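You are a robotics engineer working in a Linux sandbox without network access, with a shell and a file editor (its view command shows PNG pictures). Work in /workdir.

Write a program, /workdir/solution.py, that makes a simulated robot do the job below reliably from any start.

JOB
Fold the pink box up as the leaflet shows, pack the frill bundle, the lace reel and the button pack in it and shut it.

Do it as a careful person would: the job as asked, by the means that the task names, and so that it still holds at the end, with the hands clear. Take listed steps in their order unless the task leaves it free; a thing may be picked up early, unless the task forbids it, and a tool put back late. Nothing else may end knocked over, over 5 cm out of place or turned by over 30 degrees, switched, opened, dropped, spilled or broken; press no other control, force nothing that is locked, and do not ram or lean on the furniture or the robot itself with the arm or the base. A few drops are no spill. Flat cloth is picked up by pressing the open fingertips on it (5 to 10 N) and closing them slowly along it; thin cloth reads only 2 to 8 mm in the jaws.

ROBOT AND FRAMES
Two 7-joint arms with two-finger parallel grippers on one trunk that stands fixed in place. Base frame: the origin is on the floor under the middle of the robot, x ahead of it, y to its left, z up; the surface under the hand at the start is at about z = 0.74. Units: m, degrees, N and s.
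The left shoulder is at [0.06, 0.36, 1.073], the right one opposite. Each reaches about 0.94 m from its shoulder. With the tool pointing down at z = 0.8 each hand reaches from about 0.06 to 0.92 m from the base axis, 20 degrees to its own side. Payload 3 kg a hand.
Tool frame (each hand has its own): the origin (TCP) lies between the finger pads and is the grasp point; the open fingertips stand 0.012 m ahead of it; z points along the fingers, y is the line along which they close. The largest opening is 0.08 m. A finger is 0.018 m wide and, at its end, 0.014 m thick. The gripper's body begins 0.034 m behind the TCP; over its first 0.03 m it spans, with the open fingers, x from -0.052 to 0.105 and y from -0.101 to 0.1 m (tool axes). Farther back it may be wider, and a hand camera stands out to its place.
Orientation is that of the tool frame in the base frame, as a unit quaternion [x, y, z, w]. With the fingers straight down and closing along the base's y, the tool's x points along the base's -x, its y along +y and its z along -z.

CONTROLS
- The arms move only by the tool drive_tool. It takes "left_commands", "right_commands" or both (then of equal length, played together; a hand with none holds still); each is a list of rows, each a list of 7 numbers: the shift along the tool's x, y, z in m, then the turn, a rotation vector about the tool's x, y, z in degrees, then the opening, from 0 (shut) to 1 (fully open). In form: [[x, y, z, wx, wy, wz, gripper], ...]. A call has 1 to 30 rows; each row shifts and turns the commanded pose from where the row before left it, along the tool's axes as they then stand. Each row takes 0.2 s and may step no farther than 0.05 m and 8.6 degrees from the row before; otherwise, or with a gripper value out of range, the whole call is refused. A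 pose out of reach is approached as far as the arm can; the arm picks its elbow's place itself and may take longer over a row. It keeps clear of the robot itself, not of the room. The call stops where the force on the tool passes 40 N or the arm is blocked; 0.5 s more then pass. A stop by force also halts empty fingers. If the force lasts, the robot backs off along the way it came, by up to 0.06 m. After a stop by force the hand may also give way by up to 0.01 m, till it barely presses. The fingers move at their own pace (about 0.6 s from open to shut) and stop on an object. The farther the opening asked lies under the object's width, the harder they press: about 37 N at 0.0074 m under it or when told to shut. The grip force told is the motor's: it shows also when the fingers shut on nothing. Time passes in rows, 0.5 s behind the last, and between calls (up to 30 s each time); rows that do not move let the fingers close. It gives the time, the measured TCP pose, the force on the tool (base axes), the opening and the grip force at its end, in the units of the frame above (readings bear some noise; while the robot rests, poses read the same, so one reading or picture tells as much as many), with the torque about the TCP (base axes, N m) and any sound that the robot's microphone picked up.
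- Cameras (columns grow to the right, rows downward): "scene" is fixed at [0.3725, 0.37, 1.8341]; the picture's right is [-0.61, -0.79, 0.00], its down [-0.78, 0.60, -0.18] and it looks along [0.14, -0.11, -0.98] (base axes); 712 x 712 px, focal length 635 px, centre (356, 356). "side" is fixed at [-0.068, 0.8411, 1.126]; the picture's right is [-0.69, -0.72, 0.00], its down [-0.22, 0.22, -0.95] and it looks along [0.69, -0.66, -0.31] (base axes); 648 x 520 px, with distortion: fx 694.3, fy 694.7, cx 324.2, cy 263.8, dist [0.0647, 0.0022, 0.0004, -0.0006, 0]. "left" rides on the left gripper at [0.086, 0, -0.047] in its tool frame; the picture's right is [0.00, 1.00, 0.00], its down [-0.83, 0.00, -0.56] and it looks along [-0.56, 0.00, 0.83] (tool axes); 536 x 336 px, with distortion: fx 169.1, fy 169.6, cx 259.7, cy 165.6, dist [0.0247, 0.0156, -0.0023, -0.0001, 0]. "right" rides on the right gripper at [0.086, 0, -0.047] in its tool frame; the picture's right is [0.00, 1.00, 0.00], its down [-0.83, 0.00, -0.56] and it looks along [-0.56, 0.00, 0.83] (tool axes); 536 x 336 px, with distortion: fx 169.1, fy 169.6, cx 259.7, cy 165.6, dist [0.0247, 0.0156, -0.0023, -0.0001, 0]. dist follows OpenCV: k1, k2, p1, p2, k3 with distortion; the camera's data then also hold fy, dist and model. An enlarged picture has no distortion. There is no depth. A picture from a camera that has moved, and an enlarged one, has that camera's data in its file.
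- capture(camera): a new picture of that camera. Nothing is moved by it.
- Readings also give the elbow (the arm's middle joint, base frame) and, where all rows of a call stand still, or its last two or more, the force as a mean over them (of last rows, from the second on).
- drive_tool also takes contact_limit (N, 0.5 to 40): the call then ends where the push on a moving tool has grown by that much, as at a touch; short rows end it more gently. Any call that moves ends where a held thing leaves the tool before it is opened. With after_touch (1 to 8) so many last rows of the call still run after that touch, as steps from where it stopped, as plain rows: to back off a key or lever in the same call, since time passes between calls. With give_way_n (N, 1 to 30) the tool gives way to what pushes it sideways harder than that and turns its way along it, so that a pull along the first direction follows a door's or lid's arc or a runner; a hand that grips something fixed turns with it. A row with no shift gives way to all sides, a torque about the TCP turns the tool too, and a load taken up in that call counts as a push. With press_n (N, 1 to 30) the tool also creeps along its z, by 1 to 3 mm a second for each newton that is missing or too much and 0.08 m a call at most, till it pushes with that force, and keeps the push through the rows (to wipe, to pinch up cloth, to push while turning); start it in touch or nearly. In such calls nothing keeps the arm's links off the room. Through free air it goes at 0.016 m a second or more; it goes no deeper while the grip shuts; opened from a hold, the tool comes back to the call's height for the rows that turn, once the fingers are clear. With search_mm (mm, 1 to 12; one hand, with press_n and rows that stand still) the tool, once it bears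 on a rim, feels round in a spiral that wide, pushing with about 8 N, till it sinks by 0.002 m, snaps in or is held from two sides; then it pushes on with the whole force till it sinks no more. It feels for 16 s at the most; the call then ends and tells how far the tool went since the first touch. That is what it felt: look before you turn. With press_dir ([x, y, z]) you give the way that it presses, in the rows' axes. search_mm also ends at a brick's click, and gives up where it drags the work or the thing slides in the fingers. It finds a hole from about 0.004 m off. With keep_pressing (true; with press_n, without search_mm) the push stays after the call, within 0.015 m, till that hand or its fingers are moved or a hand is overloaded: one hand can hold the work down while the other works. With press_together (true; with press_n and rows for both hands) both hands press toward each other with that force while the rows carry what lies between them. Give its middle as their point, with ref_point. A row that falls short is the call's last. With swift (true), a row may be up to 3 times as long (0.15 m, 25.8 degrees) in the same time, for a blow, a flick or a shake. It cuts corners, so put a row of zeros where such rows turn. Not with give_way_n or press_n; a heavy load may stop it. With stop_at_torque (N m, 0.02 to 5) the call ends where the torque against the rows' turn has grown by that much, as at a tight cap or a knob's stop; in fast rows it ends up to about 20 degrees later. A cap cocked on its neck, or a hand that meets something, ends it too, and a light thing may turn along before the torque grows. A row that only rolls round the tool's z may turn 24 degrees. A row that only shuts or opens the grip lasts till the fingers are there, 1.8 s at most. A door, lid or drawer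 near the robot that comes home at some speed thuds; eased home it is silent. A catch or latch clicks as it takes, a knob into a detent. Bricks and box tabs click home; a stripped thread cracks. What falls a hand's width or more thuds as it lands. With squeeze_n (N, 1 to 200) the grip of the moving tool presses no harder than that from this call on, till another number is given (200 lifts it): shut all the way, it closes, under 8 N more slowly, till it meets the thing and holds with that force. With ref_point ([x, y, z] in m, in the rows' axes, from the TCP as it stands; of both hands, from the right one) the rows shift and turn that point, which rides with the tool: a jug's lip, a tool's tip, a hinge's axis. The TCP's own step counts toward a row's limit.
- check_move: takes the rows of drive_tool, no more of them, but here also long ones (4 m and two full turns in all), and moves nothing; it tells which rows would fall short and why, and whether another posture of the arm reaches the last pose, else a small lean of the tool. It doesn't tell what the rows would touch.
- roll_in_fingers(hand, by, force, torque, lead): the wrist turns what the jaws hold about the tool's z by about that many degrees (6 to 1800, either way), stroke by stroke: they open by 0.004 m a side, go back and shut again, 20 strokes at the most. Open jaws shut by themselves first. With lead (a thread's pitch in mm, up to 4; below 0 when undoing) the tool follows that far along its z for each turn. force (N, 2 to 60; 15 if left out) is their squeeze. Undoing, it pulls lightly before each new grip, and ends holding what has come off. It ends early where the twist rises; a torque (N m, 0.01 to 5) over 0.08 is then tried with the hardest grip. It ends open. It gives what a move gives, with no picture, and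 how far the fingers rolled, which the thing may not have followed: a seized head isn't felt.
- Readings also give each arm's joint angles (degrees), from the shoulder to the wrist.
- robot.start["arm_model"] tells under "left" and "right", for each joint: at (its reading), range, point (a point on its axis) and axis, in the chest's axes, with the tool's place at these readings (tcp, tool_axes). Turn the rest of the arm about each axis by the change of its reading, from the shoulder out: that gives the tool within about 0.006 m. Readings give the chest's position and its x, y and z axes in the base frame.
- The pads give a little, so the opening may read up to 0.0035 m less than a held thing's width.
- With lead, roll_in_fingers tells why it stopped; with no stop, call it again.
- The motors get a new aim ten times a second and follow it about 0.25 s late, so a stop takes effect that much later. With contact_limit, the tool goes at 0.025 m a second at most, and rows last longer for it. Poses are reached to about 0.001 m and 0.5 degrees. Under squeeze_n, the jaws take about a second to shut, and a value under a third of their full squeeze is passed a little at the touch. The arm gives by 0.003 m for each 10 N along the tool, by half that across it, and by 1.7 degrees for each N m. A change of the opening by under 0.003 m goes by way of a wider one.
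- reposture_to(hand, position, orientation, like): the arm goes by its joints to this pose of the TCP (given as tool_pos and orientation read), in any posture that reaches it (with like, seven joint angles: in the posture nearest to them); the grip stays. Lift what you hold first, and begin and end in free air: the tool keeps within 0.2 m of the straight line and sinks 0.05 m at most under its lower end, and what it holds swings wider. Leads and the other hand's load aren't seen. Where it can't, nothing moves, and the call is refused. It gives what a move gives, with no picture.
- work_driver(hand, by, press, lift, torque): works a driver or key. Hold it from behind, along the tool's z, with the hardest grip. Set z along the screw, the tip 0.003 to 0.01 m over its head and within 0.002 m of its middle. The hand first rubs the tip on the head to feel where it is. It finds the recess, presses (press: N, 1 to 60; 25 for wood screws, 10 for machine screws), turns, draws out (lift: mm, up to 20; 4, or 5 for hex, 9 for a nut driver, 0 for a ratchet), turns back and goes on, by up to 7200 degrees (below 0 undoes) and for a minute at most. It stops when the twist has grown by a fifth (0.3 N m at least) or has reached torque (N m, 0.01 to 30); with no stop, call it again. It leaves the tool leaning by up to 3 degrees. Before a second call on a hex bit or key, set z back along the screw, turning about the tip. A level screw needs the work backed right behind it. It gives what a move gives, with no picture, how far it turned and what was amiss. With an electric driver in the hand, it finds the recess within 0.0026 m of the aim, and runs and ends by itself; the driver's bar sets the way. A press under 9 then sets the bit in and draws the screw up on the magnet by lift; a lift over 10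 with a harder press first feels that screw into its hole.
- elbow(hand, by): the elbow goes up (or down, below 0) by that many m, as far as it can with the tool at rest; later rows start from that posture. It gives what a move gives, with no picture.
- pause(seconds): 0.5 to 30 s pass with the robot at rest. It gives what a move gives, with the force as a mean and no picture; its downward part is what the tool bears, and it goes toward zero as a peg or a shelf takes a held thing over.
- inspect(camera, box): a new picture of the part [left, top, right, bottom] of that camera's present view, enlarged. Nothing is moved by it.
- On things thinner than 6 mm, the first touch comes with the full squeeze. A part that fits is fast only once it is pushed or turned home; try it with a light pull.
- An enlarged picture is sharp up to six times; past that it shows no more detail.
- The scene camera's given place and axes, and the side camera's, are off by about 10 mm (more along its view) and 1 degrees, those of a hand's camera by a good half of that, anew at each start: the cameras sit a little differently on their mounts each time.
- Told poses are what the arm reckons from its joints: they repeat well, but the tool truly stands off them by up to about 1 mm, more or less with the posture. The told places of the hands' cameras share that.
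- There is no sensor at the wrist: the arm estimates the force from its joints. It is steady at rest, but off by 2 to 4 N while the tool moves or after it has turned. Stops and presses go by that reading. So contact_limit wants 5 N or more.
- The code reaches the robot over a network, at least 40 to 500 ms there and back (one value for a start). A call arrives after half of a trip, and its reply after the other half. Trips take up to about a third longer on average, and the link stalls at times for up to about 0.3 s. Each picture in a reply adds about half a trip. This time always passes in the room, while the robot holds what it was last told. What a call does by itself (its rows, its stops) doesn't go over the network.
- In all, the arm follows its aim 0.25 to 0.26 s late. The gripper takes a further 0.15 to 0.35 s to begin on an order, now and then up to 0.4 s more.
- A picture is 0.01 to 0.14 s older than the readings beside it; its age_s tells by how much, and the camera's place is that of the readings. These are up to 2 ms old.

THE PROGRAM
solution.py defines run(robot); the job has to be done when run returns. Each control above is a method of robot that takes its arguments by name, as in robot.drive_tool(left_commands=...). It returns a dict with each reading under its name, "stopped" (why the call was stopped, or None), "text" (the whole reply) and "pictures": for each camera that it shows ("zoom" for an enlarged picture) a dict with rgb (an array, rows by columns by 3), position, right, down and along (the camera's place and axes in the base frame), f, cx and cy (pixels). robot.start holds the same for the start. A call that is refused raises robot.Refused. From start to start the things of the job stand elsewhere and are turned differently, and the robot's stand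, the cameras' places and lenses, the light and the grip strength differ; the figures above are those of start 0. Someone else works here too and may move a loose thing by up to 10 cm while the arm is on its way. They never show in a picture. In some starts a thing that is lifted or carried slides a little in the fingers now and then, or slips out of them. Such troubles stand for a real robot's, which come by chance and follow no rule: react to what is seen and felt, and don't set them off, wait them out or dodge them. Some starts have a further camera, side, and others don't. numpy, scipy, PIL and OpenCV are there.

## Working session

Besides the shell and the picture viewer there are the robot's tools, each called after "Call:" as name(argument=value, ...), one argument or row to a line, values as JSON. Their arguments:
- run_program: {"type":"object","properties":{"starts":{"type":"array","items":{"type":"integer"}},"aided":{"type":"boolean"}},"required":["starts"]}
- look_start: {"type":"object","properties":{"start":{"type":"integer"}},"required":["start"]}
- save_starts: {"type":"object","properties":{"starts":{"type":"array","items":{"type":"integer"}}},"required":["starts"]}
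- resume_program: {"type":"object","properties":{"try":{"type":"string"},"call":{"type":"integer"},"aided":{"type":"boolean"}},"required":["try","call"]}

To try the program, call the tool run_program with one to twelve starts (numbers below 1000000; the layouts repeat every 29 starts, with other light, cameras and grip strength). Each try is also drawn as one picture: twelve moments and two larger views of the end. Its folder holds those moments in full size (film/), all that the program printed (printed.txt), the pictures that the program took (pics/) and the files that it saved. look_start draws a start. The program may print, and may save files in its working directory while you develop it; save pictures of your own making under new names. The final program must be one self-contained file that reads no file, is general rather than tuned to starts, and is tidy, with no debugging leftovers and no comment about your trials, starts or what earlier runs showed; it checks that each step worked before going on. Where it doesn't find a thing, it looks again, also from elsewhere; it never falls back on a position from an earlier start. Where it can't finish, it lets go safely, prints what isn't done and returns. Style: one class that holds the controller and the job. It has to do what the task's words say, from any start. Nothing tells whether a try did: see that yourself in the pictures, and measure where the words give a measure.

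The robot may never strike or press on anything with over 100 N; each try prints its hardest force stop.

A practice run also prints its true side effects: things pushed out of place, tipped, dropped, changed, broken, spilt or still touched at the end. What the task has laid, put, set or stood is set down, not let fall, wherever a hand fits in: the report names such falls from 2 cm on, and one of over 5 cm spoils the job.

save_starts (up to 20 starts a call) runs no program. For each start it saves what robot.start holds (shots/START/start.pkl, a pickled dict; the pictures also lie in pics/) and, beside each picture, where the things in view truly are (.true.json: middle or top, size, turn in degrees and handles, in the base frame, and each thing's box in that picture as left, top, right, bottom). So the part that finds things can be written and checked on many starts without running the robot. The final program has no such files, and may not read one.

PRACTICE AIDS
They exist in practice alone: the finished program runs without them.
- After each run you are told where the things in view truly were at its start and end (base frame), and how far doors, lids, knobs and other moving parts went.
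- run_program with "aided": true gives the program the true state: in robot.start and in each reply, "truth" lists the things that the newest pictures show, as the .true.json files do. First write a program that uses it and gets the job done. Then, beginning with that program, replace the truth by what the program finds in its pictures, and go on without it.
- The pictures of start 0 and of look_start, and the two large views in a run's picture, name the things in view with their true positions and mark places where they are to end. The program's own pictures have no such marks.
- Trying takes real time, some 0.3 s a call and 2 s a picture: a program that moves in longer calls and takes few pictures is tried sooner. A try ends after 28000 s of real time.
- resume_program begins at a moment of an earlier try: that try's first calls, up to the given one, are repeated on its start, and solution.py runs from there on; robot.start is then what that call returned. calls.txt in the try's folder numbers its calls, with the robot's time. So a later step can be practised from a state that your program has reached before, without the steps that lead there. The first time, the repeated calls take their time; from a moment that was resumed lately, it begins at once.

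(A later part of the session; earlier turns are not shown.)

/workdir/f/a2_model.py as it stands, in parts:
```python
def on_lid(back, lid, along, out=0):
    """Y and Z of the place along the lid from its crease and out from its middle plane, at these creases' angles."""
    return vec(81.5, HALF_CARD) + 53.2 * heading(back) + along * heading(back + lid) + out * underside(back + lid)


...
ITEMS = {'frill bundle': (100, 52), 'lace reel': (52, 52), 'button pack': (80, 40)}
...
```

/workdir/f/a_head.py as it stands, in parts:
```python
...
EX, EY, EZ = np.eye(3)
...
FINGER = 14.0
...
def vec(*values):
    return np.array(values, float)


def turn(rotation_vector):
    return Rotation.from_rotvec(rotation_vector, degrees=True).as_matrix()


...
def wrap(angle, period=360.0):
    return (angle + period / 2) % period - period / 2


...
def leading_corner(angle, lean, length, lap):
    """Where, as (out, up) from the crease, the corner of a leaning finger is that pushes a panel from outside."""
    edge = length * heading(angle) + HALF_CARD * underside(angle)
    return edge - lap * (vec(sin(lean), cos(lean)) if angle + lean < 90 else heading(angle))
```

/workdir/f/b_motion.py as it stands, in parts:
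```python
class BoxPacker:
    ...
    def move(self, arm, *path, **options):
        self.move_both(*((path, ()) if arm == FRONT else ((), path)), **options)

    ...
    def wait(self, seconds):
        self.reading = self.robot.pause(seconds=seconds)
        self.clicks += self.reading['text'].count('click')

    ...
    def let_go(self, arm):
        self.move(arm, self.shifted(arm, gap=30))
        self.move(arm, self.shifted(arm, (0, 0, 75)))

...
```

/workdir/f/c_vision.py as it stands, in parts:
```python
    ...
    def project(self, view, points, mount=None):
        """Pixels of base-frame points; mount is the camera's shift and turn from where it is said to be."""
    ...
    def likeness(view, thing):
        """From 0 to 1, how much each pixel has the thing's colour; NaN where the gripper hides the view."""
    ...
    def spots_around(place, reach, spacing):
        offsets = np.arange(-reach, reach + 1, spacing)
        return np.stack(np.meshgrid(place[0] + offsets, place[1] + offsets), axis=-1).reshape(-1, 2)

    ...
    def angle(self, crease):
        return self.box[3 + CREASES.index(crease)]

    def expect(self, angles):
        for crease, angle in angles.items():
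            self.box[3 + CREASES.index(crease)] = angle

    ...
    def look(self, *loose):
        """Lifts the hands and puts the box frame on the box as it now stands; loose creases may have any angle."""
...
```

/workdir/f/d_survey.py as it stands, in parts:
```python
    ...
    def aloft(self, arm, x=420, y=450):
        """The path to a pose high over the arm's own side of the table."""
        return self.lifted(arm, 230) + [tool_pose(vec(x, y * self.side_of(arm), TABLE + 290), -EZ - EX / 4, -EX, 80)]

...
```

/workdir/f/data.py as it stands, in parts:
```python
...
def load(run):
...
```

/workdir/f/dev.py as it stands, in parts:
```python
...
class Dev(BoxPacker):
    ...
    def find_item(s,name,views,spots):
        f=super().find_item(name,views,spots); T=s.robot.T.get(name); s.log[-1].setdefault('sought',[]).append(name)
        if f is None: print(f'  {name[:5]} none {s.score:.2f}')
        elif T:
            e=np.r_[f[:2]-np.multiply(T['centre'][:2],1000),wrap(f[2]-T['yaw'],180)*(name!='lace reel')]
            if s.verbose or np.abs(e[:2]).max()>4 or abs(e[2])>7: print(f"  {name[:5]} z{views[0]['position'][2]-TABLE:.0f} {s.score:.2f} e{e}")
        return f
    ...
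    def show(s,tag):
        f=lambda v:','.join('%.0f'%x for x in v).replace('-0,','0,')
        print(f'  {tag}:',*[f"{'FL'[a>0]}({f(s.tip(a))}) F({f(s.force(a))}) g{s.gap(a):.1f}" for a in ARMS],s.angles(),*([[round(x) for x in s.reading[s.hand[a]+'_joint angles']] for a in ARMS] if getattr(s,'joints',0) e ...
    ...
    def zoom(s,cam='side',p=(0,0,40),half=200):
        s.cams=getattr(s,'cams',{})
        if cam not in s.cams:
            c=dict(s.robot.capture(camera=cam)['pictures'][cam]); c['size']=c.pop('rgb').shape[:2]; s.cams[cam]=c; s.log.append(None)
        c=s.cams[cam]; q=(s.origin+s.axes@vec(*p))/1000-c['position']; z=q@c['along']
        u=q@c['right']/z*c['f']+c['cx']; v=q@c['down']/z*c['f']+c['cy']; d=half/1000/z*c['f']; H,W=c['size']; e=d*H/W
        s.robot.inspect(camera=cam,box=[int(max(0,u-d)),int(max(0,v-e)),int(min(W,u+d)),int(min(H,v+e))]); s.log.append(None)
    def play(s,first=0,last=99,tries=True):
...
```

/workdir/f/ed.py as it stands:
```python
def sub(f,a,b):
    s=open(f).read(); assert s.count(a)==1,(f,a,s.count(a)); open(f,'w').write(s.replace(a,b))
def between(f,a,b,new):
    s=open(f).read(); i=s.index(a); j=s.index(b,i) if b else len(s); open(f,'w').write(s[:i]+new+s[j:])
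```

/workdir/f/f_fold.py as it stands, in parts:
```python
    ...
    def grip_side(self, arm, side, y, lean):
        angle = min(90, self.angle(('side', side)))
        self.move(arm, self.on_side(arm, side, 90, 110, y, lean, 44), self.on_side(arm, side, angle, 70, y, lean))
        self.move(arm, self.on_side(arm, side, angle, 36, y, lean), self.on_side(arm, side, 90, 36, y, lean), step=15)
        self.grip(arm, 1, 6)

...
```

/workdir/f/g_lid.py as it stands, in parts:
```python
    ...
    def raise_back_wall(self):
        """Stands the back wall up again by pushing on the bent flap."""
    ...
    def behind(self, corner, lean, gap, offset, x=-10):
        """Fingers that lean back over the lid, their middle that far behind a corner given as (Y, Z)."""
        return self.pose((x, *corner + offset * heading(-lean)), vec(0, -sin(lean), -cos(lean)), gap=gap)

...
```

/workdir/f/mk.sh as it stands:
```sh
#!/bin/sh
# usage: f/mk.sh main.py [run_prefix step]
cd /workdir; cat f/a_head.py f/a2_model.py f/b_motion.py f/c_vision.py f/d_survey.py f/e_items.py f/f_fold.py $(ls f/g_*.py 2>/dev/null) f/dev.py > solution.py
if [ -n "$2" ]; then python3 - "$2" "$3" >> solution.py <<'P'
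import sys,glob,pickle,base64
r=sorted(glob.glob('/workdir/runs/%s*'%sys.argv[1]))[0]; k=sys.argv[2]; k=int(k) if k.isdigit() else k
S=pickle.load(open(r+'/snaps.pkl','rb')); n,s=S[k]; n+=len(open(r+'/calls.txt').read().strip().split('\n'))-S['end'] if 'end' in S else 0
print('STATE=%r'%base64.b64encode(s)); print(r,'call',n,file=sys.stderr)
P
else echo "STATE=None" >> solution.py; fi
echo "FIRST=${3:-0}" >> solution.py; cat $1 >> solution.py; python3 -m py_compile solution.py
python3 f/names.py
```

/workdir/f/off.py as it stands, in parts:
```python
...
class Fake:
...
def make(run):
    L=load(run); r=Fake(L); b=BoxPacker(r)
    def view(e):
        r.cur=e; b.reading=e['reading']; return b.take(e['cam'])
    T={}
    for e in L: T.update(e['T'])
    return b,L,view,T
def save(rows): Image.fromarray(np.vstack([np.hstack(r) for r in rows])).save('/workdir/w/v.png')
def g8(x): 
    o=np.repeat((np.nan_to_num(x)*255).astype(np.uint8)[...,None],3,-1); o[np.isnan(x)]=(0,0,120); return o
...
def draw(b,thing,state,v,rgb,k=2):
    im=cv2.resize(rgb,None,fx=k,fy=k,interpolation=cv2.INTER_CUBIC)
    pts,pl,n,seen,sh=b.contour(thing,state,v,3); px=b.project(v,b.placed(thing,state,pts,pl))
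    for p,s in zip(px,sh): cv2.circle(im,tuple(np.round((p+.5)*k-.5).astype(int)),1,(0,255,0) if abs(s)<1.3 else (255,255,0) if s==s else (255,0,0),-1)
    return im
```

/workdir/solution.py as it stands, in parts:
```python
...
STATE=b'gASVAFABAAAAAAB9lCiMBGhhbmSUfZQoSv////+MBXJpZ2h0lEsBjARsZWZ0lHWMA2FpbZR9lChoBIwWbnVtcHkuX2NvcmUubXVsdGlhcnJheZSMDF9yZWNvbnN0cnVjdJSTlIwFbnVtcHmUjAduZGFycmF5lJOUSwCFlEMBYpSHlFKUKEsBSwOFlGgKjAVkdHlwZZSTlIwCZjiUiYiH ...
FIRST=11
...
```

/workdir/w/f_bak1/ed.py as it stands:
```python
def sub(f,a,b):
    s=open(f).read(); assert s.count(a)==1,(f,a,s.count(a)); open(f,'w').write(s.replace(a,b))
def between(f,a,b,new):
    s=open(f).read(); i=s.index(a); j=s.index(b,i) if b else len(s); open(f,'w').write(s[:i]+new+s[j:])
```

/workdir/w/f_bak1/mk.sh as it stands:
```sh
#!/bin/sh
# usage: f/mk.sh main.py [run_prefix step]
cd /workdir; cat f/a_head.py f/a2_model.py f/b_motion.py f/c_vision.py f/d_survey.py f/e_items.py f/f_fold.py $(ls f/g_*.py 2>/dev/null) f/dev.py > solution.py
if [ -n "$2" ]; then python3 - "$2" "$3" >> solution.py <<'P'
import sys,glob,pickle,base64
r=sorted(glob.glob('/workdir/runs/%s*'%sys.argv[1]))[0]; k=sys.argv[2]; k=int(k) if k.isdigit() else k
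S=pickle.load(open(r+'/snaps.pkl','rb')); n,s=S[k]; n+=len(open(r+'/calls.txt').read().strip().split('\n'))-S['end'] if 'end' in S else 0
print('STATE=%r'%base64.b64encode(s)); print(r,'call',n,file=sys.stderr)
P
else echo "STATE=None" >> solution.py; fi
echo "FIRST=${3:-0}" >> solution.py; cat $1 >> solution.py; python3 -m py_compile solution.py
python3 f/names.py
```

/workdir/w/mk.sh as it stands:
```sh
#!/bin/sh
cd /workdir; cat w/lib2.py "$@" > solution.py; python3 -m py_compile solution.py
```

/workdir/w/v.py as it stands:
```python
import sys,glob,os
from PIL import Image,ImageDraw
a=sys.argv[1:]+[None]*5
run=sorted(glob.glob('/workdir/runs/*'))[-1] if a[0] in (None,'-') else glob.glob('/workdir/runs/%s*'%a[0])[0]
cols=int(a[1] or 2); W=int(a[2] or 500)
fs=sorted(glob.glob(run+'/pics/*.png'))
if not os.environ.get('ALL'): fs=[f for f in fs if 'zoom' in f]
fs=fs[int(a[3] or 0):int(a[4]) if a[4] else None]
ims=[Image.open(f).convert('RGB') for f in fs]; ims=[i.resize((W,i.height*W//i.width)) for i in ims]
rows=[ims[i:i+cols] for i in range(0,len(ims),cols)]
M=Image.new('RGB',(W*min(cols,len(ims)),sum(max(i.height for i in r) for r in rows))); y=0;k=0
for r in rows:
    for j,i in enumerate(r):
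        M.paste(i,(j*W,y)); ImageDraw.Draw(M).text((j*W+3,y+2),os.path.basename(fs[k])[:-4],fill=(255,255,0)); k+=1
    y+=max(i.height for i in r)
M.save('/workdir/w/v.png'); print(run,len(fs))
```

Call:
resume_program(
  try="093_start44",
  call=201,
  aided=true,
)

```text
start 44: the program ran to its end; ended at 446 s after 35 calls; force stops 0; side effects: none; picture: runs/095_start44/film.png
truly, at the start (base frame, m): pink box middle [0.461, -0.08, 0.741], turned 24.0 degrees; frill bundle middle [0.507, 0.34, 0.75], turned 96.0 degrees; pink box inside top [0.461, -0.078, 0.743], turned 24.0 degrees; lace reel middle [0.499, -0.544, 0.75], turned -15.0 degrees; button pack middle [0.4, -0.471, 0.75], turned -50.0 degrees; box leaflet middle [0.815, -0.066, 0.873], turned -103.0 degrees; pink box right side middle [0.579, -0.028, 0.741], turned to 0.0 degrees (shut 90.0, open 0.0); pink box right front ear middle [0.622, -0.126, 0.741], turned to -0.0 degrees (shut 90.0, open 0.0); pink box right back ear middle [0.535, 0.07, 0.741], turned to 0.0 degrees (shut 90.0, open 0.0); pink box inner wall middle [0.529, -0.233, 0.741], turned to -0.0 degrees (shut 90.0, open 0.0); pink box left front ear middle [0.388, -0.23, 0.741], turned to -0.0 degrees (shut 90.0, open 0.0); yellow t-shirt middle [0.672, -0.544, 0.748], its own corners (two of the hem, then the upper outer ends) [[0.738, -0.423, 0.742], [0.731, -0.425, 0.756], [0.809, -0.525, 0.749], [0.818, -0.535, 0.75]], the middle of its top edge [0.576, -0.447, 0.763], 32% lying open; pink box wall top middle [0.518, -0.206, 0.741], turned to -0.0 degrees (shut 90.0, open 0.0); pink box front wall middle [0.505, -0.179, 0.741], turned to -0.0 degrees (shut 90.0, open 0.0); pink box back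 wall middle [0.418, 0.019, 0.741], turned to -0.0 degrees (shut 90.0, open 0.0); pink box right lid wing middle [0.482, 0.164, 0.741], turned to 0.0 degrees (shut 90.0, open 0.0)
truly, at the end (base frame, m): pink box middle [0.479, -0.201, 0.741], turned 0.0 degrees; frill bundle middle [0.449, 0.409, 0.75], turned 90.0 degrees; pink box inside top [0.479, -0.199, 0.743], turned 0.0 degrees; lace reel middle [0.499, -0.544, 0.75], turned -15.0 degrees; button pack middle [0.4, -0.471, 0.75], turned -50.0 degrees; pink box lid flap middle [0.479, 0.088, 0.8], turned to 61.6 degrees (shut 90.0, open 0.0); pink box wall top middle [0.479, -0.28, 0.795], turned to 80.6 degrees (shut 90.0, open 0.0); pink box lid middle [0.479, 0.008, 0.762], turned to 10.2 degrees (shut 90.0, open 0.0); pink box front wall middle [0.479, -0.283, 0.768], turned to 89.5 degrees (shut 90.0, open 0.0); pink box inner wall middle [0.479, -0.276, 0.77], turned to 98.6 degrees (shut 90.0, open 0.0); pink box left front ear middle [0.406, -0.28, 0.769], turned to 89.6 degrees (shut 90.0, open 0.0); pink box right front ear middle [0.551, -0.279, 0.768], turned to 89.6 degrees (shut 90.0, open 0.0); pink box left lid wing middle [0.361, 0.011, 0.762], turned to 0.4 degrees (shut 90.0, open 0.0); pink box right lid wing middle [0.596, 0.011, 0.762], turned to 0.4 degrees (shut 90.0, open 0.0); pink box back wall middle [0.479, -0.093, 0.743], turned to 2.9 degrees (shut 90.0, open 0.0); pink box left back ear middle [0.406, -0.119, 0.769], turned to 82.1 degrees (shut 90.0, open 0.0)
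truly, parts that move: pink box right side turns from 90 (shut) to 0 (open) degrees: 0 at the start, 0 to 89.8 on the way, 89.8 at the end; pink box right front ear turns from 90 (shut) to 0 (open) degrees: -0 at the start, -0 to 89.6 on the way, 89.6 at the end; pink box right back ear turns from 90 (shut) to 0 (open) degrees: 0 at the start, 0 to 87.6 on the way, 80.9 at the end; pink box inner wall turns from 90 (shut) to 0 (open) degrees: -0 at the start, -0 to 98.7 on the way, 98.6 at the end; pink box left front ear turns from 90 (shut) to 0 (open) degrees: -0 at the start, -0 to 89.6 on the way, 89.6 at the end; pink box wall top turns from 90 (shut) to 0 (open) degrees: -0 at the start, -0 to 80.6 on the way, 80.6 at the end; pink box front wall turns from 90 (shut) to 0 (open) degrees: -0 at the start, -0 to 89.5 on the way, 89.5 at the end; pink box back wall turns from 90 (shut) to 0 (open) degrees: -0 at the start, -4.4 to 59.9 on the way, 2.9 at the end
11;   11: F(-102,-48,72) F(-2,-2,2) g44.0 L(-1,260,201) F(0,0,2) g80.0 fw=90 wt=80 iw=99 sF=89 eFf=90 eFb=80 sN=90 eNf=90 eNb=82 |-0,-1 y-0 t0
  12: F(-101,-48,38) F(-4,-2,1) g44.0 L(-1,260,201) F(0,1,2) g80.0  |-0,-1 y-0 t0
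  13: F(-101,-48,38) F(-4,-2,1) g2.8 L(-1,260,201) F(0,1,2) g80.0  |1,-1 y-0 t0
  14: F(-102,-55,43) F(-3,-2,0) g2.8 L(-1,260,201) F(-1,1,1) g80.0  |-1,-4 y-0 t10
  15: F(-102,-55,43) F(-2,-3,1) g2.8 L(30,326,93) F(-1,1,2) g72.0  |-0,-4 y-0 t10
  16: F(-102,-55,43) F(-1,-2,1) g2.8 L(30,294,61) F(-3,2,2) g72.0  |-0,-3 y-0 t10
  17: F(-101,-54,43) F(-2,0,1) g2.8 L(30,293,61) F(-4,-1,1) g2.8 fl=37 |-0,-2 y-0 t9
  18: F(-102,-48,38) F(-2,-2,4) g2.8 L(30,278,98) F(-2,1,0) g2.8 lid=11 fl=28 |-0,-0 y-0 t2
  19: F(-102,-49,39) F(-2,-3,8) g2.8 L(30,75,223) F(-2,5,0) g2.8 lid=37 fl=0 eFb=88 |-0,-0 y-0 t3
  23: F(-101,-47,38) F(-2,-1,0) g2.8 L(30,285,16) F(-2,1,1) g2.8 bw=-4 lid=4 fl=98 eFb=81 |-0,-0 y-0 t1
  24: F(-101,-48,38) F(-2,-1,2) g2.8 L(30,283,16) F(-1,1,1) g2.8 fl=107 |-0,-0 y-0 t1
  27: F(-101,-47,38) F(-2,0,1) g2.8 L(30,286,59) F(-4,-1,-2) g2.8 lid=10 fl=62 |-0,-0 y-0 t1
  28: F(-102,-48,38) F(-3,-2,1) g2.8 L(29,287,59) F(-3,1,-0) g29.8  |-0,-1 y-0 t1
  29: F(-102,-48,38) F(-3,-1,3) g2.8 L(30,310,152) F(-2,3,1) g29.8 bw=3 |-0,-1 y-0 t1
  30: F(-102,-48,38) F(-3,-1,2) g29.8 L(30,310,152) F(-2,3,1) g29.8  |-0,-1 y-0 t0
  31: F(-101,-48,112) F(-3,-2,0) g29.8 L(30,310,152) F(-2,3,1) g29.8  |-0,-1 y-0 t0
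  32: F(0,-190,200) F(-2,-2,0) g79.9 L(0,261,201) F(0,2,0) g80.0  |-0,-1 y-0 t0
  elbow [ 217.   399.9 1356.9   82.1 -351.  1399.2] [ 163.8  329.  1380.7   82.1 -351.  1399.2] False False
  look 0.94 e[-1.2 -0.2  0.1] bw=5/3 lid=10/10 fl=63/62 
t 445.8 calls 35 bench [np.float64(480.0), np.float64(480.0), np.float64(480.0)]  |-1,0 y-0 t0
```

```bash
cd /workdir/f; cat > m2.py <<'P'
class D(Dev):
    def move_both(s,f,l,**k):
        if len(l)==20:
            for i in range(0,20,3):
                super().move_both(f,l[i:i+3],**k)
                if i in(3,6): s.zoom('side',(0,230,70),200)
        else: super().move_both(f,l,**k)
def run(robot):
    d=D(robot,STATE); d.verbose=True; print([d.angle(n) for n in('back wall','lid','flap')])
    d.play(FIRST,FIRST+1,tries=False)
P
./mk.sh f/m2.py 093_start44 16
```

```text
/workdir/runs/093_start44 call 307
```

Call:
resume_program(
  try="093_start44",
  call=307,
  aided=true,
)

```text
start 44: the program ran to its end; ended at 643 s after 23 calls; force stops 0; side effects: none; picture: runs/096_start44/film.png
truly, at the start (base frame, m): pink box middle [0.461, -0.08, 0.741], turned 24.0 degrees; frill bundle middle [0.507, 0.34, 0.75], turned 96.0 degrees; pink box inside top [0.461, -0.078, 0.743], turned 24.0 degrees; lace reel middle [0.499, -0.544, 0.75], turned -15.0 degrees; button pack middle [0.4, -0.471, 0.75], turned -50.0 degrees; box leaflet middle [0.815, -0.066, 0.873], turned -103.0 degrees; pink box right side middle [0.579, -0.028, 0.741], turned to 0.0 degrees (shut 90.0, open 0.0); pink box right front ear middle [0.622, -0.126, 0.741], turned to -0.0 degrees (shut 90.0, open 0.0); pink box right back ear middle [0.535, 0.07, 0.741], turned to 0.0 degrees (shut 90.0, open 0.0);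 pink box inner wall middle [0.529, -0.233, 0.741], turned to -0.0 degrees (shut 90.0, open 0.0); pink box left front ear middle [0.388, -0.23, 0.741], turned to -0.0 degrees (shut 90.0, open 0.0); yellow t-shirt middle [0.672, -0.544, 0.748], its own corners (two of the hem, then the upper outer ends) [[0.738, -0.423, 0.742], [0.731, -0.425, 0.756], [0.809, -0.525, 0.749], [0.818, -0.535, 0.75]], the middle of its top edge [0.576, -0.447, 0.763], 32% lying open; pink box wall top middle [0.518, -0.206, 0.741], turned to -0.0 degrees (shut 90.0, open 0.0); pink box front wall middle [0.505, -0.179, 0.741], turned to -0.0 degrees (shut 90.0, open 0.0); pink box back wall middle [0.418, 0.019, 0.741], turned to -0.0 degrees (shut 90.0, open 0.0); pink box right lid wing middle [0.482, 0.164, 0.741], turned to 0.0 degrees (shut 90.0, open 0.0)
truly, at the end (base frame, m): pink box middle [0.479, -0.195, 0.741], turned 0.0 degrees; frill bundle middle [0.449, 0.409, 0.75], turned 90.0 degrees; pink box inside top [0.479, -0.193, 0.743], turned 0.0 degrees; lace reel middle [0.499, -0.544, 0.75], turned -15.0 degrees; button pack middle [0.4, -0.471, 0.75], turned -50.0 degrees; pink box wall top middle [0.478, -0.273, 0.795], turned to 80.7 degrees (shut 90.0, open 0.0); pink box lid flap middle [0.479, 0.098, 0.788], turned to 61.0 degrees (shut 90.0, open 0.0); pink box front wall middle [0.478, -0.276, 0.768], turned to 89.5 degrees (shut 90.0, open 0.0); pink box inner wall middle [0.478, -0.269, 0.77], turned to 98.5 degrees (shut 90.0, open 0.0); pink box left front ear middle [0.406, -0.273, 0.769], turned to 89.6 degrees (shut 90.0, open 0.0); pink box lid middle [0.479, 0.016, 0.754], turned to 9.4 degrees (shut 90.0, open 0.0); pink box right lid wing middle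 [0.576, 0.015, 0.775], turned to 89.2 degrees (shut 90.0, open 0.0); pink box left lid wing middle [0.381, 0.016, 0.775], turned to 86.3 degrees (shut 90.0, open 0.0); pink box left side middle [0.376, -0.194, 0.768], turned to 88.7 degrees (shut 90.0, open 0.0); pink box right side middle [0.58, -0.195, 0.768], turned to 89.8 degrees (shut 90.0, open 0.0); yellow t-shirt middle [0.672, -0.544, 0.748], its own corners (two of the hem, then the upper outer ends) [[0.738, -0.423, 0.742], [0.731, -0.425, 0.756], [0.809, -0.525, 0.749], [0.818, -0.535, 0.75]], the middle of its top edge [0.576, -0.447, 0.763], 32% lying open
truly, parts that move: pink box right side turns from 90 (shut) to 0 (open) degrees: 0 at the start, 0 to 89.8 on the way, 89.8 at the end; pink box right front ear turns from 90 (shut) to 0 (open) degrees: -0 at the start, -0 to 89.6 on the way, 89.6 at the end; pink box right back ear turns from 90 (shut) to 0 (open) degrees: 0 at the start, 0 to 87 on the way, 80.9 at the end; pink box inner wall turns from 90 (shut) to 0 (open) degrees: -0 at the start, -0 to 98.7 on the way, 98.5 at the end; pink box left front ear turns from 90 (shut) to 0 (open) degrees: -0 at the start, -0 to 89.6 on the way, 89.6 at the end; pink box wall top turns from 90 (shut) to 0 (open) degrees: -0 at the start, -0 to 80.7 on the way, 80.7 at the end; pink box front wall turns from 90 (shut) to 0 (open) degrees: -0 at the start, -0 to 89.5 on the way, 89.5 at the end; pink box back wall turns from 90 (shut) to 0 (open) degrees: -0 at the start, -5.5 to 24.6 on the way, 0 at the end
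[np.float64(-2.3184585415005876), np.float64(17.62235788516676), np.float64(59.79123607754157)]
16;   1: F(-102,-48,72) F(-4,-2,1) g44.0 L(4,260,201) F(-1,2,-0) g80.0 fw=90 wt=81 iw=98 bw=2 lid=11 fl=60 sF=90 wF=89 eFf=90 eFb=81 wN=86 eNf=90 eNb=82 |-1,0 y0 t0
  2: F(-102,-48,38) F(-3,-2,2) g44.0 L(5,260,201) F(0,1,-0) g80.0  |-1,0 y-0 t0
  3: F(-102,-48,38) F(-3,-2,2) g2.8 L(5,260,201) F(0,1,0) g80.0  |-1,0 y-0 t0
  4: F(-102,-48,38) F(-3,0,2) g2.8 L(-10,332,53) F(-1,3,2) g0.0  |0,-1 y0 t0
  5: F(-102,-48,38) F(-2,0,1) g2.8 L(-10,305,53) F(-2,3,1) g0.0  |0,-1 y0 t0
  6: F(-102,-48,38) F(-3,-1,1) g2.8 L(-10,302,62) F(-2,3,3) g0.0  |0,-1 y0 t0
  7: F(-102,-48,38) F(-3,-1,2) g2.8 L(-10,270,124) F(-2,3,0) g0.0 lid=21 |0,-1 y0 t0
  10: F(-102,-48,38) F(-3,-1,2) g2.8 L(-9,233,163) F(-2,3,0) g0.0 bw=19 lid=30 |0,-1 y0 t0
  12: F(-101,-48,38) F(-4,-2,3) g2.8 L(-10,192,192) F(-1,2,-1) g0.0 bw=25 lid=36 fl=64 |1,-1 y1 t0
  13: F(-102,-48,38) F(-4,-2,1) g2.8 L(-10,144,209) F(-1,2,1) g0.0 bw=0 lid=9 sN=89 |0,-1 y0 t0
  14: F(-102,-48,38) F(-3,-2,1) g2.8 L(-10,94,216) F(-2,2,-0) g0.0  |0,-1 y0 t0
  15: F(-102,-48,38) F(-3,-2,2) g2.8 L(-10,60,213) F(0,2,2) g0.0  |0,-1 y0 t0
  17: F(-102,-48,38) F(-3,-2,1) g2.8 L(-10,311,148) F(-2,3,-0) g0.0 fl=61 |0,-1 y-0 t0
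  18: F(-102,-48,38) F(-2,-2,1) g2.8 L(62,644,290) F(-1,2,2) g80.0  |-1,0 y-0 t0
  19: F(-102,-48,38) F(-2,-2,2) g29.8 L(62,644,290) F(-1,2,2) g80.0  |-1,-1 y-0 t0
  20: F(-101,-48,113) F(-3,-1,1) g29.8 L(61,644,290) F(-2,2,2) g80.0  |-1,-1 y-0 t0
  21: F(0,-190,200) F(-3,-1,0) g80.0 L(0,331,231) F(2,1,0) g80.0  |-1,-1 y-0 t0
  look 0.98 e[-1.2  0.3  0.1] bw=-2/0 lid=11/9 fl=66/61 
FAILED the back wall did not stay up
t 642.1 calls 23 bench [np.float64(480.0), np.float64(480.0), np.float64(480.0)]  |-1,-0 y-0 t0
```

```bash
cd /workdir; python3 w/v.py - 3 420
```

```text
/workdir/runs/096_start44 2
```

View /workdir/w/v.png

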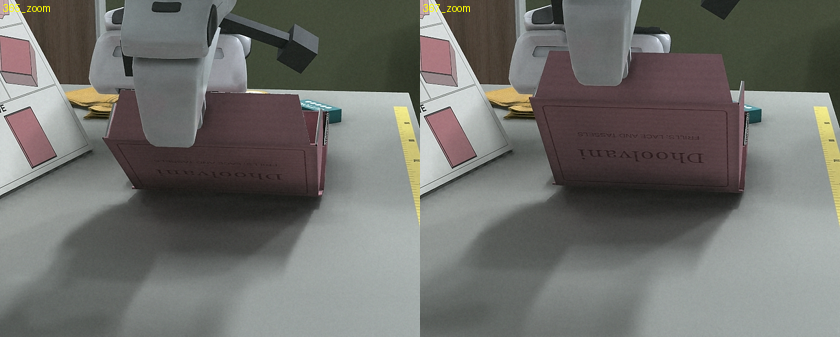

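```bash
cd /workdir/f; cat > e.py <<'P'
from ed import *
between('g_lid.py',"    def raise_back_wall","    def behind",'''    def raise_back_wall(self):
        """Stands back wall and lid up again by pushing under the lid's end; the two creases share the bend."""
        def at(back, clear=0, rise=0):
            lid = 0.6 * back + 3
            crease, lean = on_lid(back, lid, 0), np.interp(back + lid, (10, 30, 60, 105), (24, 40, 40, 22))
            lap = min(22, on_lid(back, lid, 153)[1] - 16)
            return self.behind(crease + leading_corner(back + lid, lean, 153, lap) + (clear, rise), lean, 0, FINGER)

        first = np.clip(0.7 * self.angle('back wall') + 0.5 * self.angle('lid') - 2, 0, 40)
        self.grip_side(FRONT, FAR, -48, 30)
        self.move(LID, at(first, 80, 70), at(first, 35), step=30)
        self.move(LID, at(first, 3), step=8)
        self.move(LID, *map(at, np.linspace(first + 2, 66, 20)), slack=40)
        self.wait(6)
        self.move(LID, *map(at, np.linspace(60, 25, 8)), at(18, 20), at(18, 70))
        self.move(LID, *self.aloft(LID))
        self.let_go(FRONT)
        self.expect({'back wall': 27, 'lid': 15})
        self.look('back wall', 'lid', 'flap')
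        if self.angle('back wall') + self.angle('lid') < 28:
            raise RuntimeError('the back wall did not stay up')

''')
P
python3 e.py; cat > m2.py <<'P'
class D(Dev):
    def move_both(s,f,l,**k):
        if len(l) in(20,13,11):
            for i in range(0,len(l),3):
                Dev.move_both(s,f,l[i:i+3],**k); s.show(i)
        else: super().move_both(f,l,**k)
def run(robot):
    d=D(robot,STATE)
    d.play(FIRST,tries=False)
P
./mk.sh f/m2.py 093_start44 16; ls ../runs/093_start49/film
```

```text
00_0s.png
01_27s.png
02_54s.png
03_74s.png
04_100s.png
05_127s.png
06_160s.png
07_198s.png
08_252s.png
09_299s.png
10_377s.png
11_459s.png/workdir/runs/093_start44 call 307
```

Call:
resume_program(
  try="093_start44",
  call=307,
  aided=true,
)

```text
start 44: the program ran to its end; ended at 701 s after 53 calls; force stops 0; side effects: box frill is still touched; picture: runs/097_start44/film.png
truly, at the start (base frame, m): pink box middle [0.461, -0.08, 0.741], turned 24.0 degrees; frill bundle middle [0.507, 0.34, 0.75], turned 96.0 degrees; pink box inside top [0.461, -0.078, 0.743], turned 24.0 degrees; lace reel middle [0.499, -0.544, 0.75], turned -15.0 degrees; button pack middle [0.4, -0.471, 0.75], turned -50.0 degrees; box leaflet middle [0.815, -0.066, 0.873], turned -103.0 degrees; pink box right side middle [0.579, -0.028, 0.741], turned to 0.0 degrees (shut 90.0, open 0.0); pink box right front ear middle [0.622, -0.126, 0.741], turned to -0.0 degrees (shut 90.0, open 0.0); pink box right back ear middle [0.535, 0.07, 0.741], turned to 0.0 degrees (shut 90.0, open 0.0); pink box inner wall middle [0.529, -0.233, 0.741], turned to -0.0 degrees (shut 90.0, open 0.0); pink box left front ear middle [0.388, -0.23, 0.741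], turned to -0.0 degrees (shut 90.0, open 0.0); yellow t-shirt middle [0.672, -0.544, 0.748], its own corners (two of the hem, then the upper outer ends) [[0.738, -0.423, 0.742], [0.731, -0.425, 0.756], [0.809, -0.525, 0.749], [0.818, -0.535, 0.75]], the middle of its top edge [0.576, -0.447, 0.763], 32% lying open; pink box wall top middle [0.518, -0.206, 0.741], turned to -0.0 degrees (shut 90.0, open 0.0); pink box front wall middle [0.505, -0.179, 0.741], turned to -0.0 degrees (shut 90.0, open 0.0); pink box back wall middle [0.418, 0.019, 0.741], turned to -0.0 degrees (shut 90.0, open 0.0); pink box right lid wing middle [0.482, 0.164, 0.741], turned to 0.0 degrees (shut 90.0, open 0.0)
truly, at the end (base frame, m): pink box middle [0.478, 0.0, 0.741], turned -90.0 degrees; frill bundle middle [0.455, -0.031, 0.764], turned 91.0 degrees; pink box inside top [0.48, 0.0, 0.743], turned -90.0 degrees; lace reel middle [0.499, -0.544, 0.75], turned -15.0 degrees; button pack middle [0.4, -0.471, 0.75], turned -50.0 degrees; pink box inner wall middle [0.403, 0.0, 0.77], turned to 98.4 degrees (shut 90.0, open 0.0); pink box wall top middle [0.399, 0.0, 0.795], turned to 80.7 degrees (shut 90.0, open 0.0); pink box front wall middle [0.396, 0.0, 0.768], turned to 89.5 degrees (shut 90.0, open 0.0); pink box right front ear middle [0.4, -0.072, 0.768], turned to 89.6 degrees (shut 90.0, open 0.0); pink box right side middle [0.478, -0.101, 0.768], turned to 89.6 degrees (shut 90.0, open 0.0); pink box right back ear middle [0.56, -0.072, 0.768], turned to 82.0 degrees (shut 90.0, open 0.0); pink box left front ear middle [0.4, 0.073, 0.769], turned to 89.8 degrees (shut 90.0, open 0.0); pink box left side middle [0.478, 0.102, 0.768], turned to 88.7 degrees (shut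 90.0, open 0.0); pink box back wall middle [0.585, 0.0, 0.751], turned to 20.5 degrees (shut 90.0, open 0.0); pink box left back ear middle [0.56, 0.073, 0.769], turned to 82.0 degrees (shut 90.0, open 0.0); pink box lid middle [0.666, 0.0, 0.811], turned to 21.4 degrees (shut 90.0, open 0.0)
truly, parts that move: pink box right side turns from 90 (shut) to 0 (open) degrees: 0 at the start, 0 to 90.3 on the way, 89.6 at the end; pink box right front ear turns from 90 (shut) to 0 (open) degrees: -0 at the start, -0 to 89.6 on the way, 89.6 at the end; pink box right back ear turns from 90 (shut) to 0 (open) degrees: 0 at the start, 0 to 87.5 on the way, 82 at the end; pink box inner wall turns from 90 (shut) to 0 (open) degrees: -0 at the start, -0 to 98.5 on the way, 98.4 at the end; pink box left front ear turns from 90 (shut) to 0 (open) degrees: -0 at the start, -0 to 89.9 on the way, 89.8 at the end; pink box wall top turns from 90 (shut) to 0 (open) degrees: -0 at the start, -0 to 80.7 on the way, 80.7 at the end; pink box front wall turns from 90 (shut) to 0 (open) degrees: -0 at the start, -0 to 89.5 on the way, 89.5 at the end; pink box back wall turns from 90 (shut) to 0 (open) degrees: -0 at the start, -0 to 58.9 on the way, 20.5 at the end
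16;   0: F(-104,-54,40) F(-4,-13,4) g2.8 L(-11,276,52) F(0,13,7) g0.0 fw=90 wt=81 iw=98 bw=2 lid=24 fl=53 sF=90 wF=89 eFf=90 eFb=81 wN=86 eNf=90 eNb=82 |-2,-8 y0 t1
  3: F(-102,-49,39) F(-4,-3,2) g2.8 L(-10,247,93) F(-3,4,2) g0.0 bw=12 lid=30 fl=58 |-1,-2 y0 t0
  6: F(-102,-48,38) F(-4,-2,2) g2.8 L(-10,215,127) F(-1,4,0) g0.0 bw=23 lid=34 |0,-1 y0 t0
  9: F(-102,-48,38) F(-4,-3,2) g2.8 L(-10,182,152) F(-1,3,-0) g0.0 bw=32 lid=40 eFb=83 |0,0 y1 t0
  12: F(-102,-49,38) F(-3,-3,1) g2.8 L(-10,144,167) F(-1,4,2) g0.0 bw=42 lid=43 eFb=86 |0,-1 y1 t0
  15: F(-102,-48,38) F(-2,-4,2) g2.8 L(-10,103,173) F(-3,3,-0) g0.0 bw=52 lid=47 |1,-1 y1 t0
  18: F(-102,-48,38) F(-3,-4,2) g2.8 L(-9,76,171) F(-2,2,3) g0.0 bw=59 lid=50 |0,-1 y1 t0
  look 0.98 e[-1.8  0.5  0.1] bw=11/20 lid=34/22 fl=51/60 
17;   frill z120 0.62 e[-1.3 23.1 -0.4]
FAILED the frill bundle met something as it was lowered
t 701.4 calls 53 bench [np.float64(480.0), np.float64(480.0), np.float64(480.0)] bw=20 lid=21 fl=60 eFb=82 sN=89 |0,-0 y-1 t0
```

View /workdir/runs/093_start49/film.png

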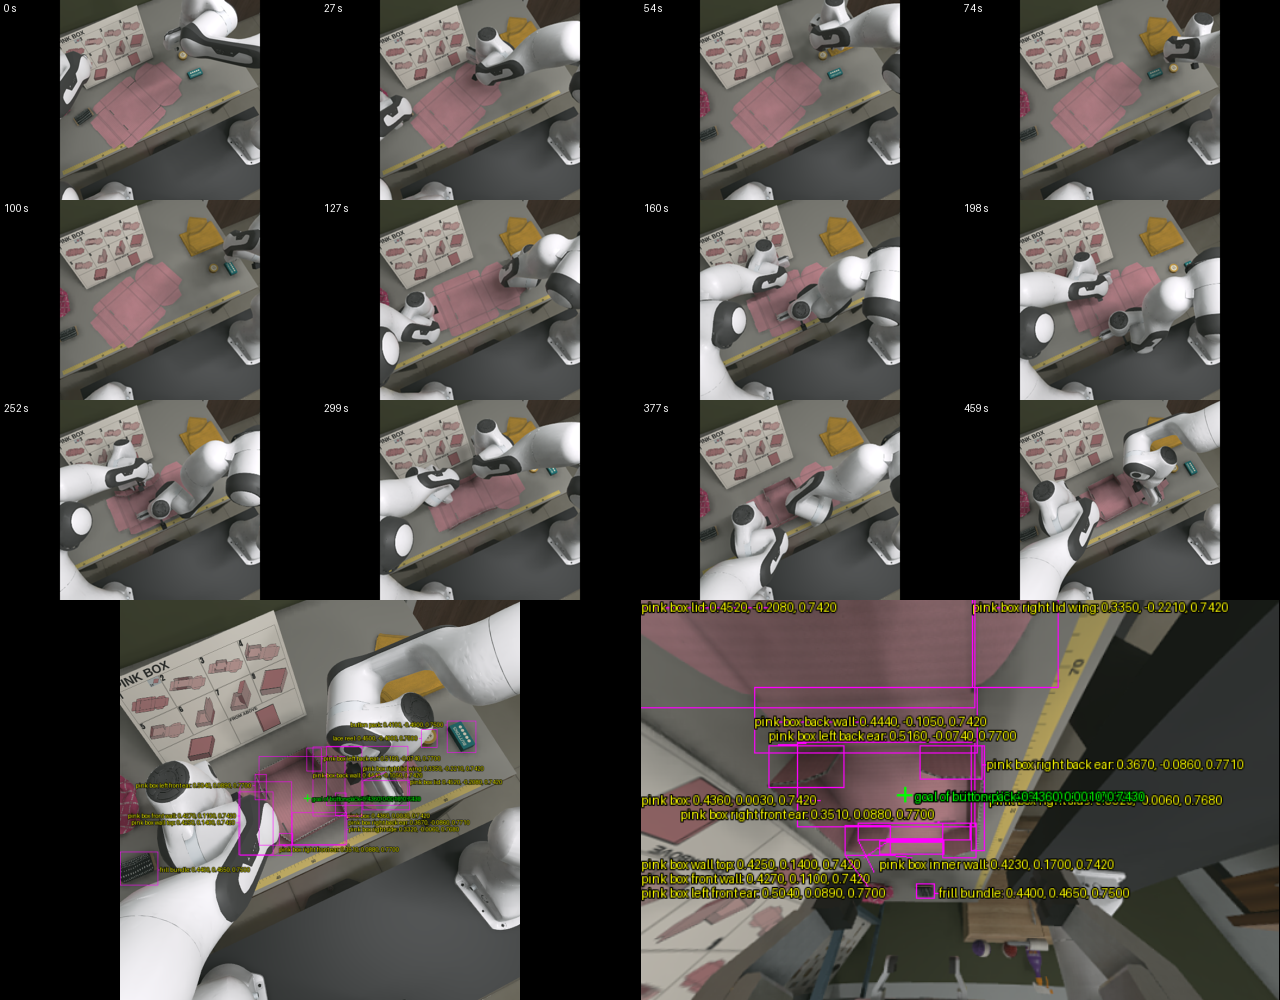

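```bash
cd /workdir/f; cat > e.py <<'P'
from ed import *
sub('g_lid.py',"lap = min(22, on_lid(back, lid, 153)[1] - 16)","lap = np.interp(back + lid, (3, 11, 35, 60), (-10, 0, 10, 22))")
P
python3 e.py; cat off.py data.py; cat t12.py; python3 - <<'P'
import pickle,glob
for r in('097_start44','093_start47','093_start38'):
    L=pickle.load(open(f'/workdir/runs/{r}/log.pkl','rb')); P=sorted(glob.glob(f'/workdir/runs/{r}/pics/*.png'))
    print(r,len(L),len(P),[(i,P[i][-14:],l['sought']) for i,l in enumerate(L) if l and 'sought' in l and i<len(P)])
P
```

```text
# offline harness: builds a BoxPacker on logged pictures
import sys; sys.path.insert(0,'/workdir/f')
from data import *
import cv2
src=''.join(open('/workdir/f/'+f+'.py').read() for f in ('a_head','a2_model','b_motion','c_vision','d_survey','e_items','f_fold'))
exec(compile(src,'sol','exec'))
np.set_printoptions(precision=1,suppress=True,linewidth=200)
class Fake:
    def __init__(s,log): s.log=log; s.start=log[0]['reading']
    def capture(s,camera): return {'pictures':{camera:s.cur['pic']}}
def make(run):
    L=load(run); r=Fake(L); b=BoxPacker(r)
    def view(e):
        r.cur=e; b.reading=e['reading']; return b.take(e['cam'])
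    T={}
    for e in L: T.update(e['T'])
    return b,L,view,T
def save(rows): Image.fromarray(np.vstack([np.hstack(r) for r in rows])).save('/workdir/w/v.png')
def g8(x): 
    o=np.repeat((np.nan_to_num(x)*255).astype(np.uint8)[...,None],3,-1); o[np.isnan(x)]=(0,0,120); return o
def truebox(T):
    b=T['pink box']; a=b['yaw']
    for m,n in (('pink box lid flap','pink box inner wall'),('pink box back wall','pink box front wall')):
        if m in T and n in T and (abs(T[m]['now'])<1 and abs(T[n]['now'])<1 or 'back' in m):
            v=np.array(T[m]['pivot'])-T[n]['pivot']; a=np.degrees(np.arctan2(v[1],v[0]))-90; break
    return vec(b['centre'][0]*1000,b['centre'][1]*1000,a)
def err(s,t): return np.r_[s[:2]-t[:2],wrap(s[2]-t[2])]
def draw(b,thing,state,v,rgb,k=2):
    im=cv2.resize(rgb,None,fx=k,fy=k,interpolation=cv2.INTER_CUBIC)
    pts,pl,n,seen,sh=b.contour(thing,state,v,3); px=b.project(v,b.placed(thing,state,pts,pl))
    for p,s in zip(px,sh): cv2.circle(im,tuple(np.round((p+.5)*k-.5).astype(int)),1,(0,255,0) if abs(s)<1.3 else (255,255,0) if s==s else (255,0,0),-1)
    return im
import glob,pickle,numpy as np
from PIL import Image
def load(run):
    log=pickle.load(open(run+'/log.pkl','rb'))
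    fs=[f for f in sorted(glob.glob(run+'/pics/*.png')) if not f.split('/')[-1].startswith('000')]
    assert len(fs)==len(log),(len(fs),len(log))
    fs=[f for e,f in zip(log,fs) if e]; log=[e for e in log if e]
    for e,f in zip(log,fs):
        e['pic']['rgb']=np.array(Image.open(f).convert('RGB')); t=e['truth']
        e['T']={x['name']:x for x in ((t['things'] if isinstance(t,dict) else t) or [])}
    return log
from off import *
import time
res={n:[] for n in ITEMS}; t0=time.time()
for run in sorted(glob.glob('/workdir/runs/03[3-8]*')):
    try: b,L,view,T=make(run)
    except Exception: continue
    for e in L:
        if e['cam']=='scene' or 'mounts' not in e: continue
        b.white=e['white']; b.mounts=e['mounts']; b.hand=e['hand']
        z=e['pic']['position'][2]*1000-740
        for n in e.get('sought',[]):
            if z<200 and n in e['T'] and e['tag']=='clear_way':
                t=e['T'][n]; t=vec(t['centre'][0]*1000,t['centre'][1]*1000,t['yaw']); v=view(e)
                f=b.find_item(n,[v],b.spots_around(t+(2,3,0),50,7))
                if f is None: print(run[-11:],n,'none'); continue
                d=turn(EZ*-t[2])[:2,:2]@(f-t)[:2]; res[n].append([*d,wrap(f[2]-t[2],180)*(n!='lace reel'),z])
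for n,r in res.items():
    r=np.array(r); print(n,len(r),'rms',np.sqrt((r[:,:3]**2).mean(0)),'max',np.abs(r[:,:3]).max(0))
print(time.time()-t0)
097_start44 10 11 [(4, '/393_right.png', ['frill bundle']), (5, 's/395_left.png', ['frill bundle']), (6, 's/397_left.png', ['frill bundle']), (7, 's/399_left.png', ['frill bundle']), (8, 's/401_left.png', ['frill bundle'])]
093_start47 83 87 [(10, '/011_right.png', ['frill bundle', 'lace reel', 'button pack']), (11, 's/013_left.png', ['frill bundle']), (12, '/014_right.png', ['frill bundle']), (14, '/018_right.png', ['frill bundle', 'lace reel', 'button pack']), (57, 's/388_left.png', ['frill bundle']), (58, '/389_right.png', ['frill bundle']), (60, '/402_right.png', ['frill bundle']), (63, '/413_right.png', ['lace reel']), (64, 's/418_left.png', ['lace reel']), (65, 's/420_left.png', ['lace reel']), (66, '/421_right.png', ['lace reel']), (68, '/425_right.png', ['lace reel']), (71, 's/445_left.png', ['button pack']), (72, '/450_right.png', ['button pack']), (73, 's/454_left.png', ['button pack']), (74, '/455_right.png', ['button pack']), (76, '/459_right.png', ['button pack'])]
093_start38 96 100 [(10, '/011_right.png', ['frill bundle', 'lace reel', 'button pack']), (11, 's/013_left.png', ['lace reel']), (12, '/014_right.png', ['lace reel']), (14, '/018_right.png', ['frill bundle', 'lace reel', 'button pack']), (15, '/021_right.png', ['button pack']), (16, '/023_right.png', ['button pack']), (17, 's/036_left.png', ['button pack']), (18, '/037_right.png', ['button pack']), (19, '/040_right.png', ['button pack']), (21, '/044_right.png', ['frill bundle', 'lace reel', 'button pack'])]
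```

```bash
cd /workdir/f; sed -i "s/    assert len(fs)==len(log),(len(fs),len(log))/    fs=fs[-len(log):]/" data.py; sed -i "s/; log=\[e for e in log if e\]/; log=[e for e in log if e]/" data.py; cat > t13.py <<'P'
from off import *
import os,pickle
from multiprocessing import Pool
def job(run):
    out=[]
    try: b,L,view,T=make(run)
    except Exception as ex: return out
    for k,e in enumerate(L):
        if e['cam']=='scene' or 'mounts' not in e: continue
        b.white=e['white']; b.mounts=e['mounts']; b.hand=e['hand']
        z=e['pic']['position'][2]*1000-740
        for n in e.get('sought',[]):
            if z<260 and n in e['T'] and n in e['items'] and len(e['sought'])==1:
                t=e['T'][n]; tz=t['centre'][2]; t=vec(t['centre'][0]*1000,t['centre'][1]*1000,t['yaw']); v=view(e)
                if np.linalg.norm(e['items'][n][:2]-t[:2])>130: continue
                f=b.find_item(n,[v],b.spots_around(e['items'][n],130 if z>160 else 62,7))
                im=draw(b,n,t if f is None else f,v,e['pic']['rgb'],2); lk=cv2.resize(g8(b.likeness(v,n)),None,fx=2,fy=2)
                c=(b.project(v,vec(*t[:2],750))*2).astype(int); c=np.clip(c,(200,150),(1072-200,672-150)); sl=np.s_[c[1]-150:c[1]+150,c[0]-200:c[0]+200]
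                d=vec(99,99,99) if f is None else np.r_[turn(EZ*-t[2])[:2,:2]@(f-t)[:2],wrap(f[2]-t[2],180)*(n!='lace reel')]
                out.append((run[-11:],k,n,z,b.score,d,np.vstack([im[sl],lk[sl]]),tz))
    return out
if __name__=='__main__':
    runs=[r for r in sorted(glob.glob('/workdir/runs/*')) if os.path.exists(r+'/log.pkl') and int(r.split('/')[-1][:3])>=int(sys.argv[1])]
    R=sum(Pool(4).map(job,runs),[])
    for n in ITEMS:
        for lo,hi in((0,160),(160,300)):
            r=np.array([x[5] for x in R if x[2]==n and lo<x[3]<hi]); ok=r[r[:,0]!=99]
            print(n,lo,len(r),'none',len(r)-len(ok),'rms',np.sqrt((ok**2).mean(0)),'max',np.abs(ok).max(0),'minscore %.2f'%min(x[4] for x in R if x[2]==n and lo<x[3]<hi))
    R.sort(key=lambda x:-np.abs(x[5]).max())
    for x in R[:8]: print(x[:3],round(x[3]),round(x[4],2),x[5],x[7])
    save([[cv2.resize(x[6],None,fx=.75,fy=.75,interpolation=cv2.INTER_AREA) for x in R[i:i+4]] for i in (0,4)])
P
nproc; time python3 t13.py 33
```

```text
2
frill bundle 0 42 none 1 rms [4.2 1.6 1.3] max [23.1  2.8  4.1] minscore 0.27
frill bundle 160 51 none 0 rms [1.8 3.1 1.7] max [3.1 7.1 4.1] minscore 0.80
lace reel 0 37 none 1 rms [4.9 7.4 0. ] max [27.4 43.9  0. ] minscore 0.18
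lace reel 160 47 none 0 rms [1.4 0.8 0. ] max [3.1 2.2 0. ] minscore 0.75
button pack 0 42 none 2 rms [2.9 0.6 0.4] max [15.1  1.7  1. ] minscore 0.14
button pack 160 51 none 0 rms [1.5 0.7 0.4] max [2.8 1.4 2.1] minscore 0.63
('/072_start0', 72, 'lace reel') 122 0.18 [99. 99. 99.] 0.75
('072_start20', 24, 'button pack') 122 0.14 [99. 99. 99.] 0.75
('/089_start2', 33, 'frill bundle') 122 0.27 [99. 99. 99.] 0.75
('093_start38', 16, 'button pack') 121 0.28 [99. 99. 99.] 0.75
('/037_start9', 14, 'lace reel') 110 0.35 [-27.4  43.9  -0. ] 0.75
('097_start44', 5, 'frill bundle') 120 0.62 [23.1  2.1 -0.4] 0.75
('093_start47', 72, 'button pack') 122 0.32 [-15.1  -0.3  -0.5] 0.75
('090_start37', 11, 'frill bundle') 189 0.84 [1.3 7.1 3.7] 0.75
real	0m21.026s
user	0m33.261s
sys	0m1.921s
```

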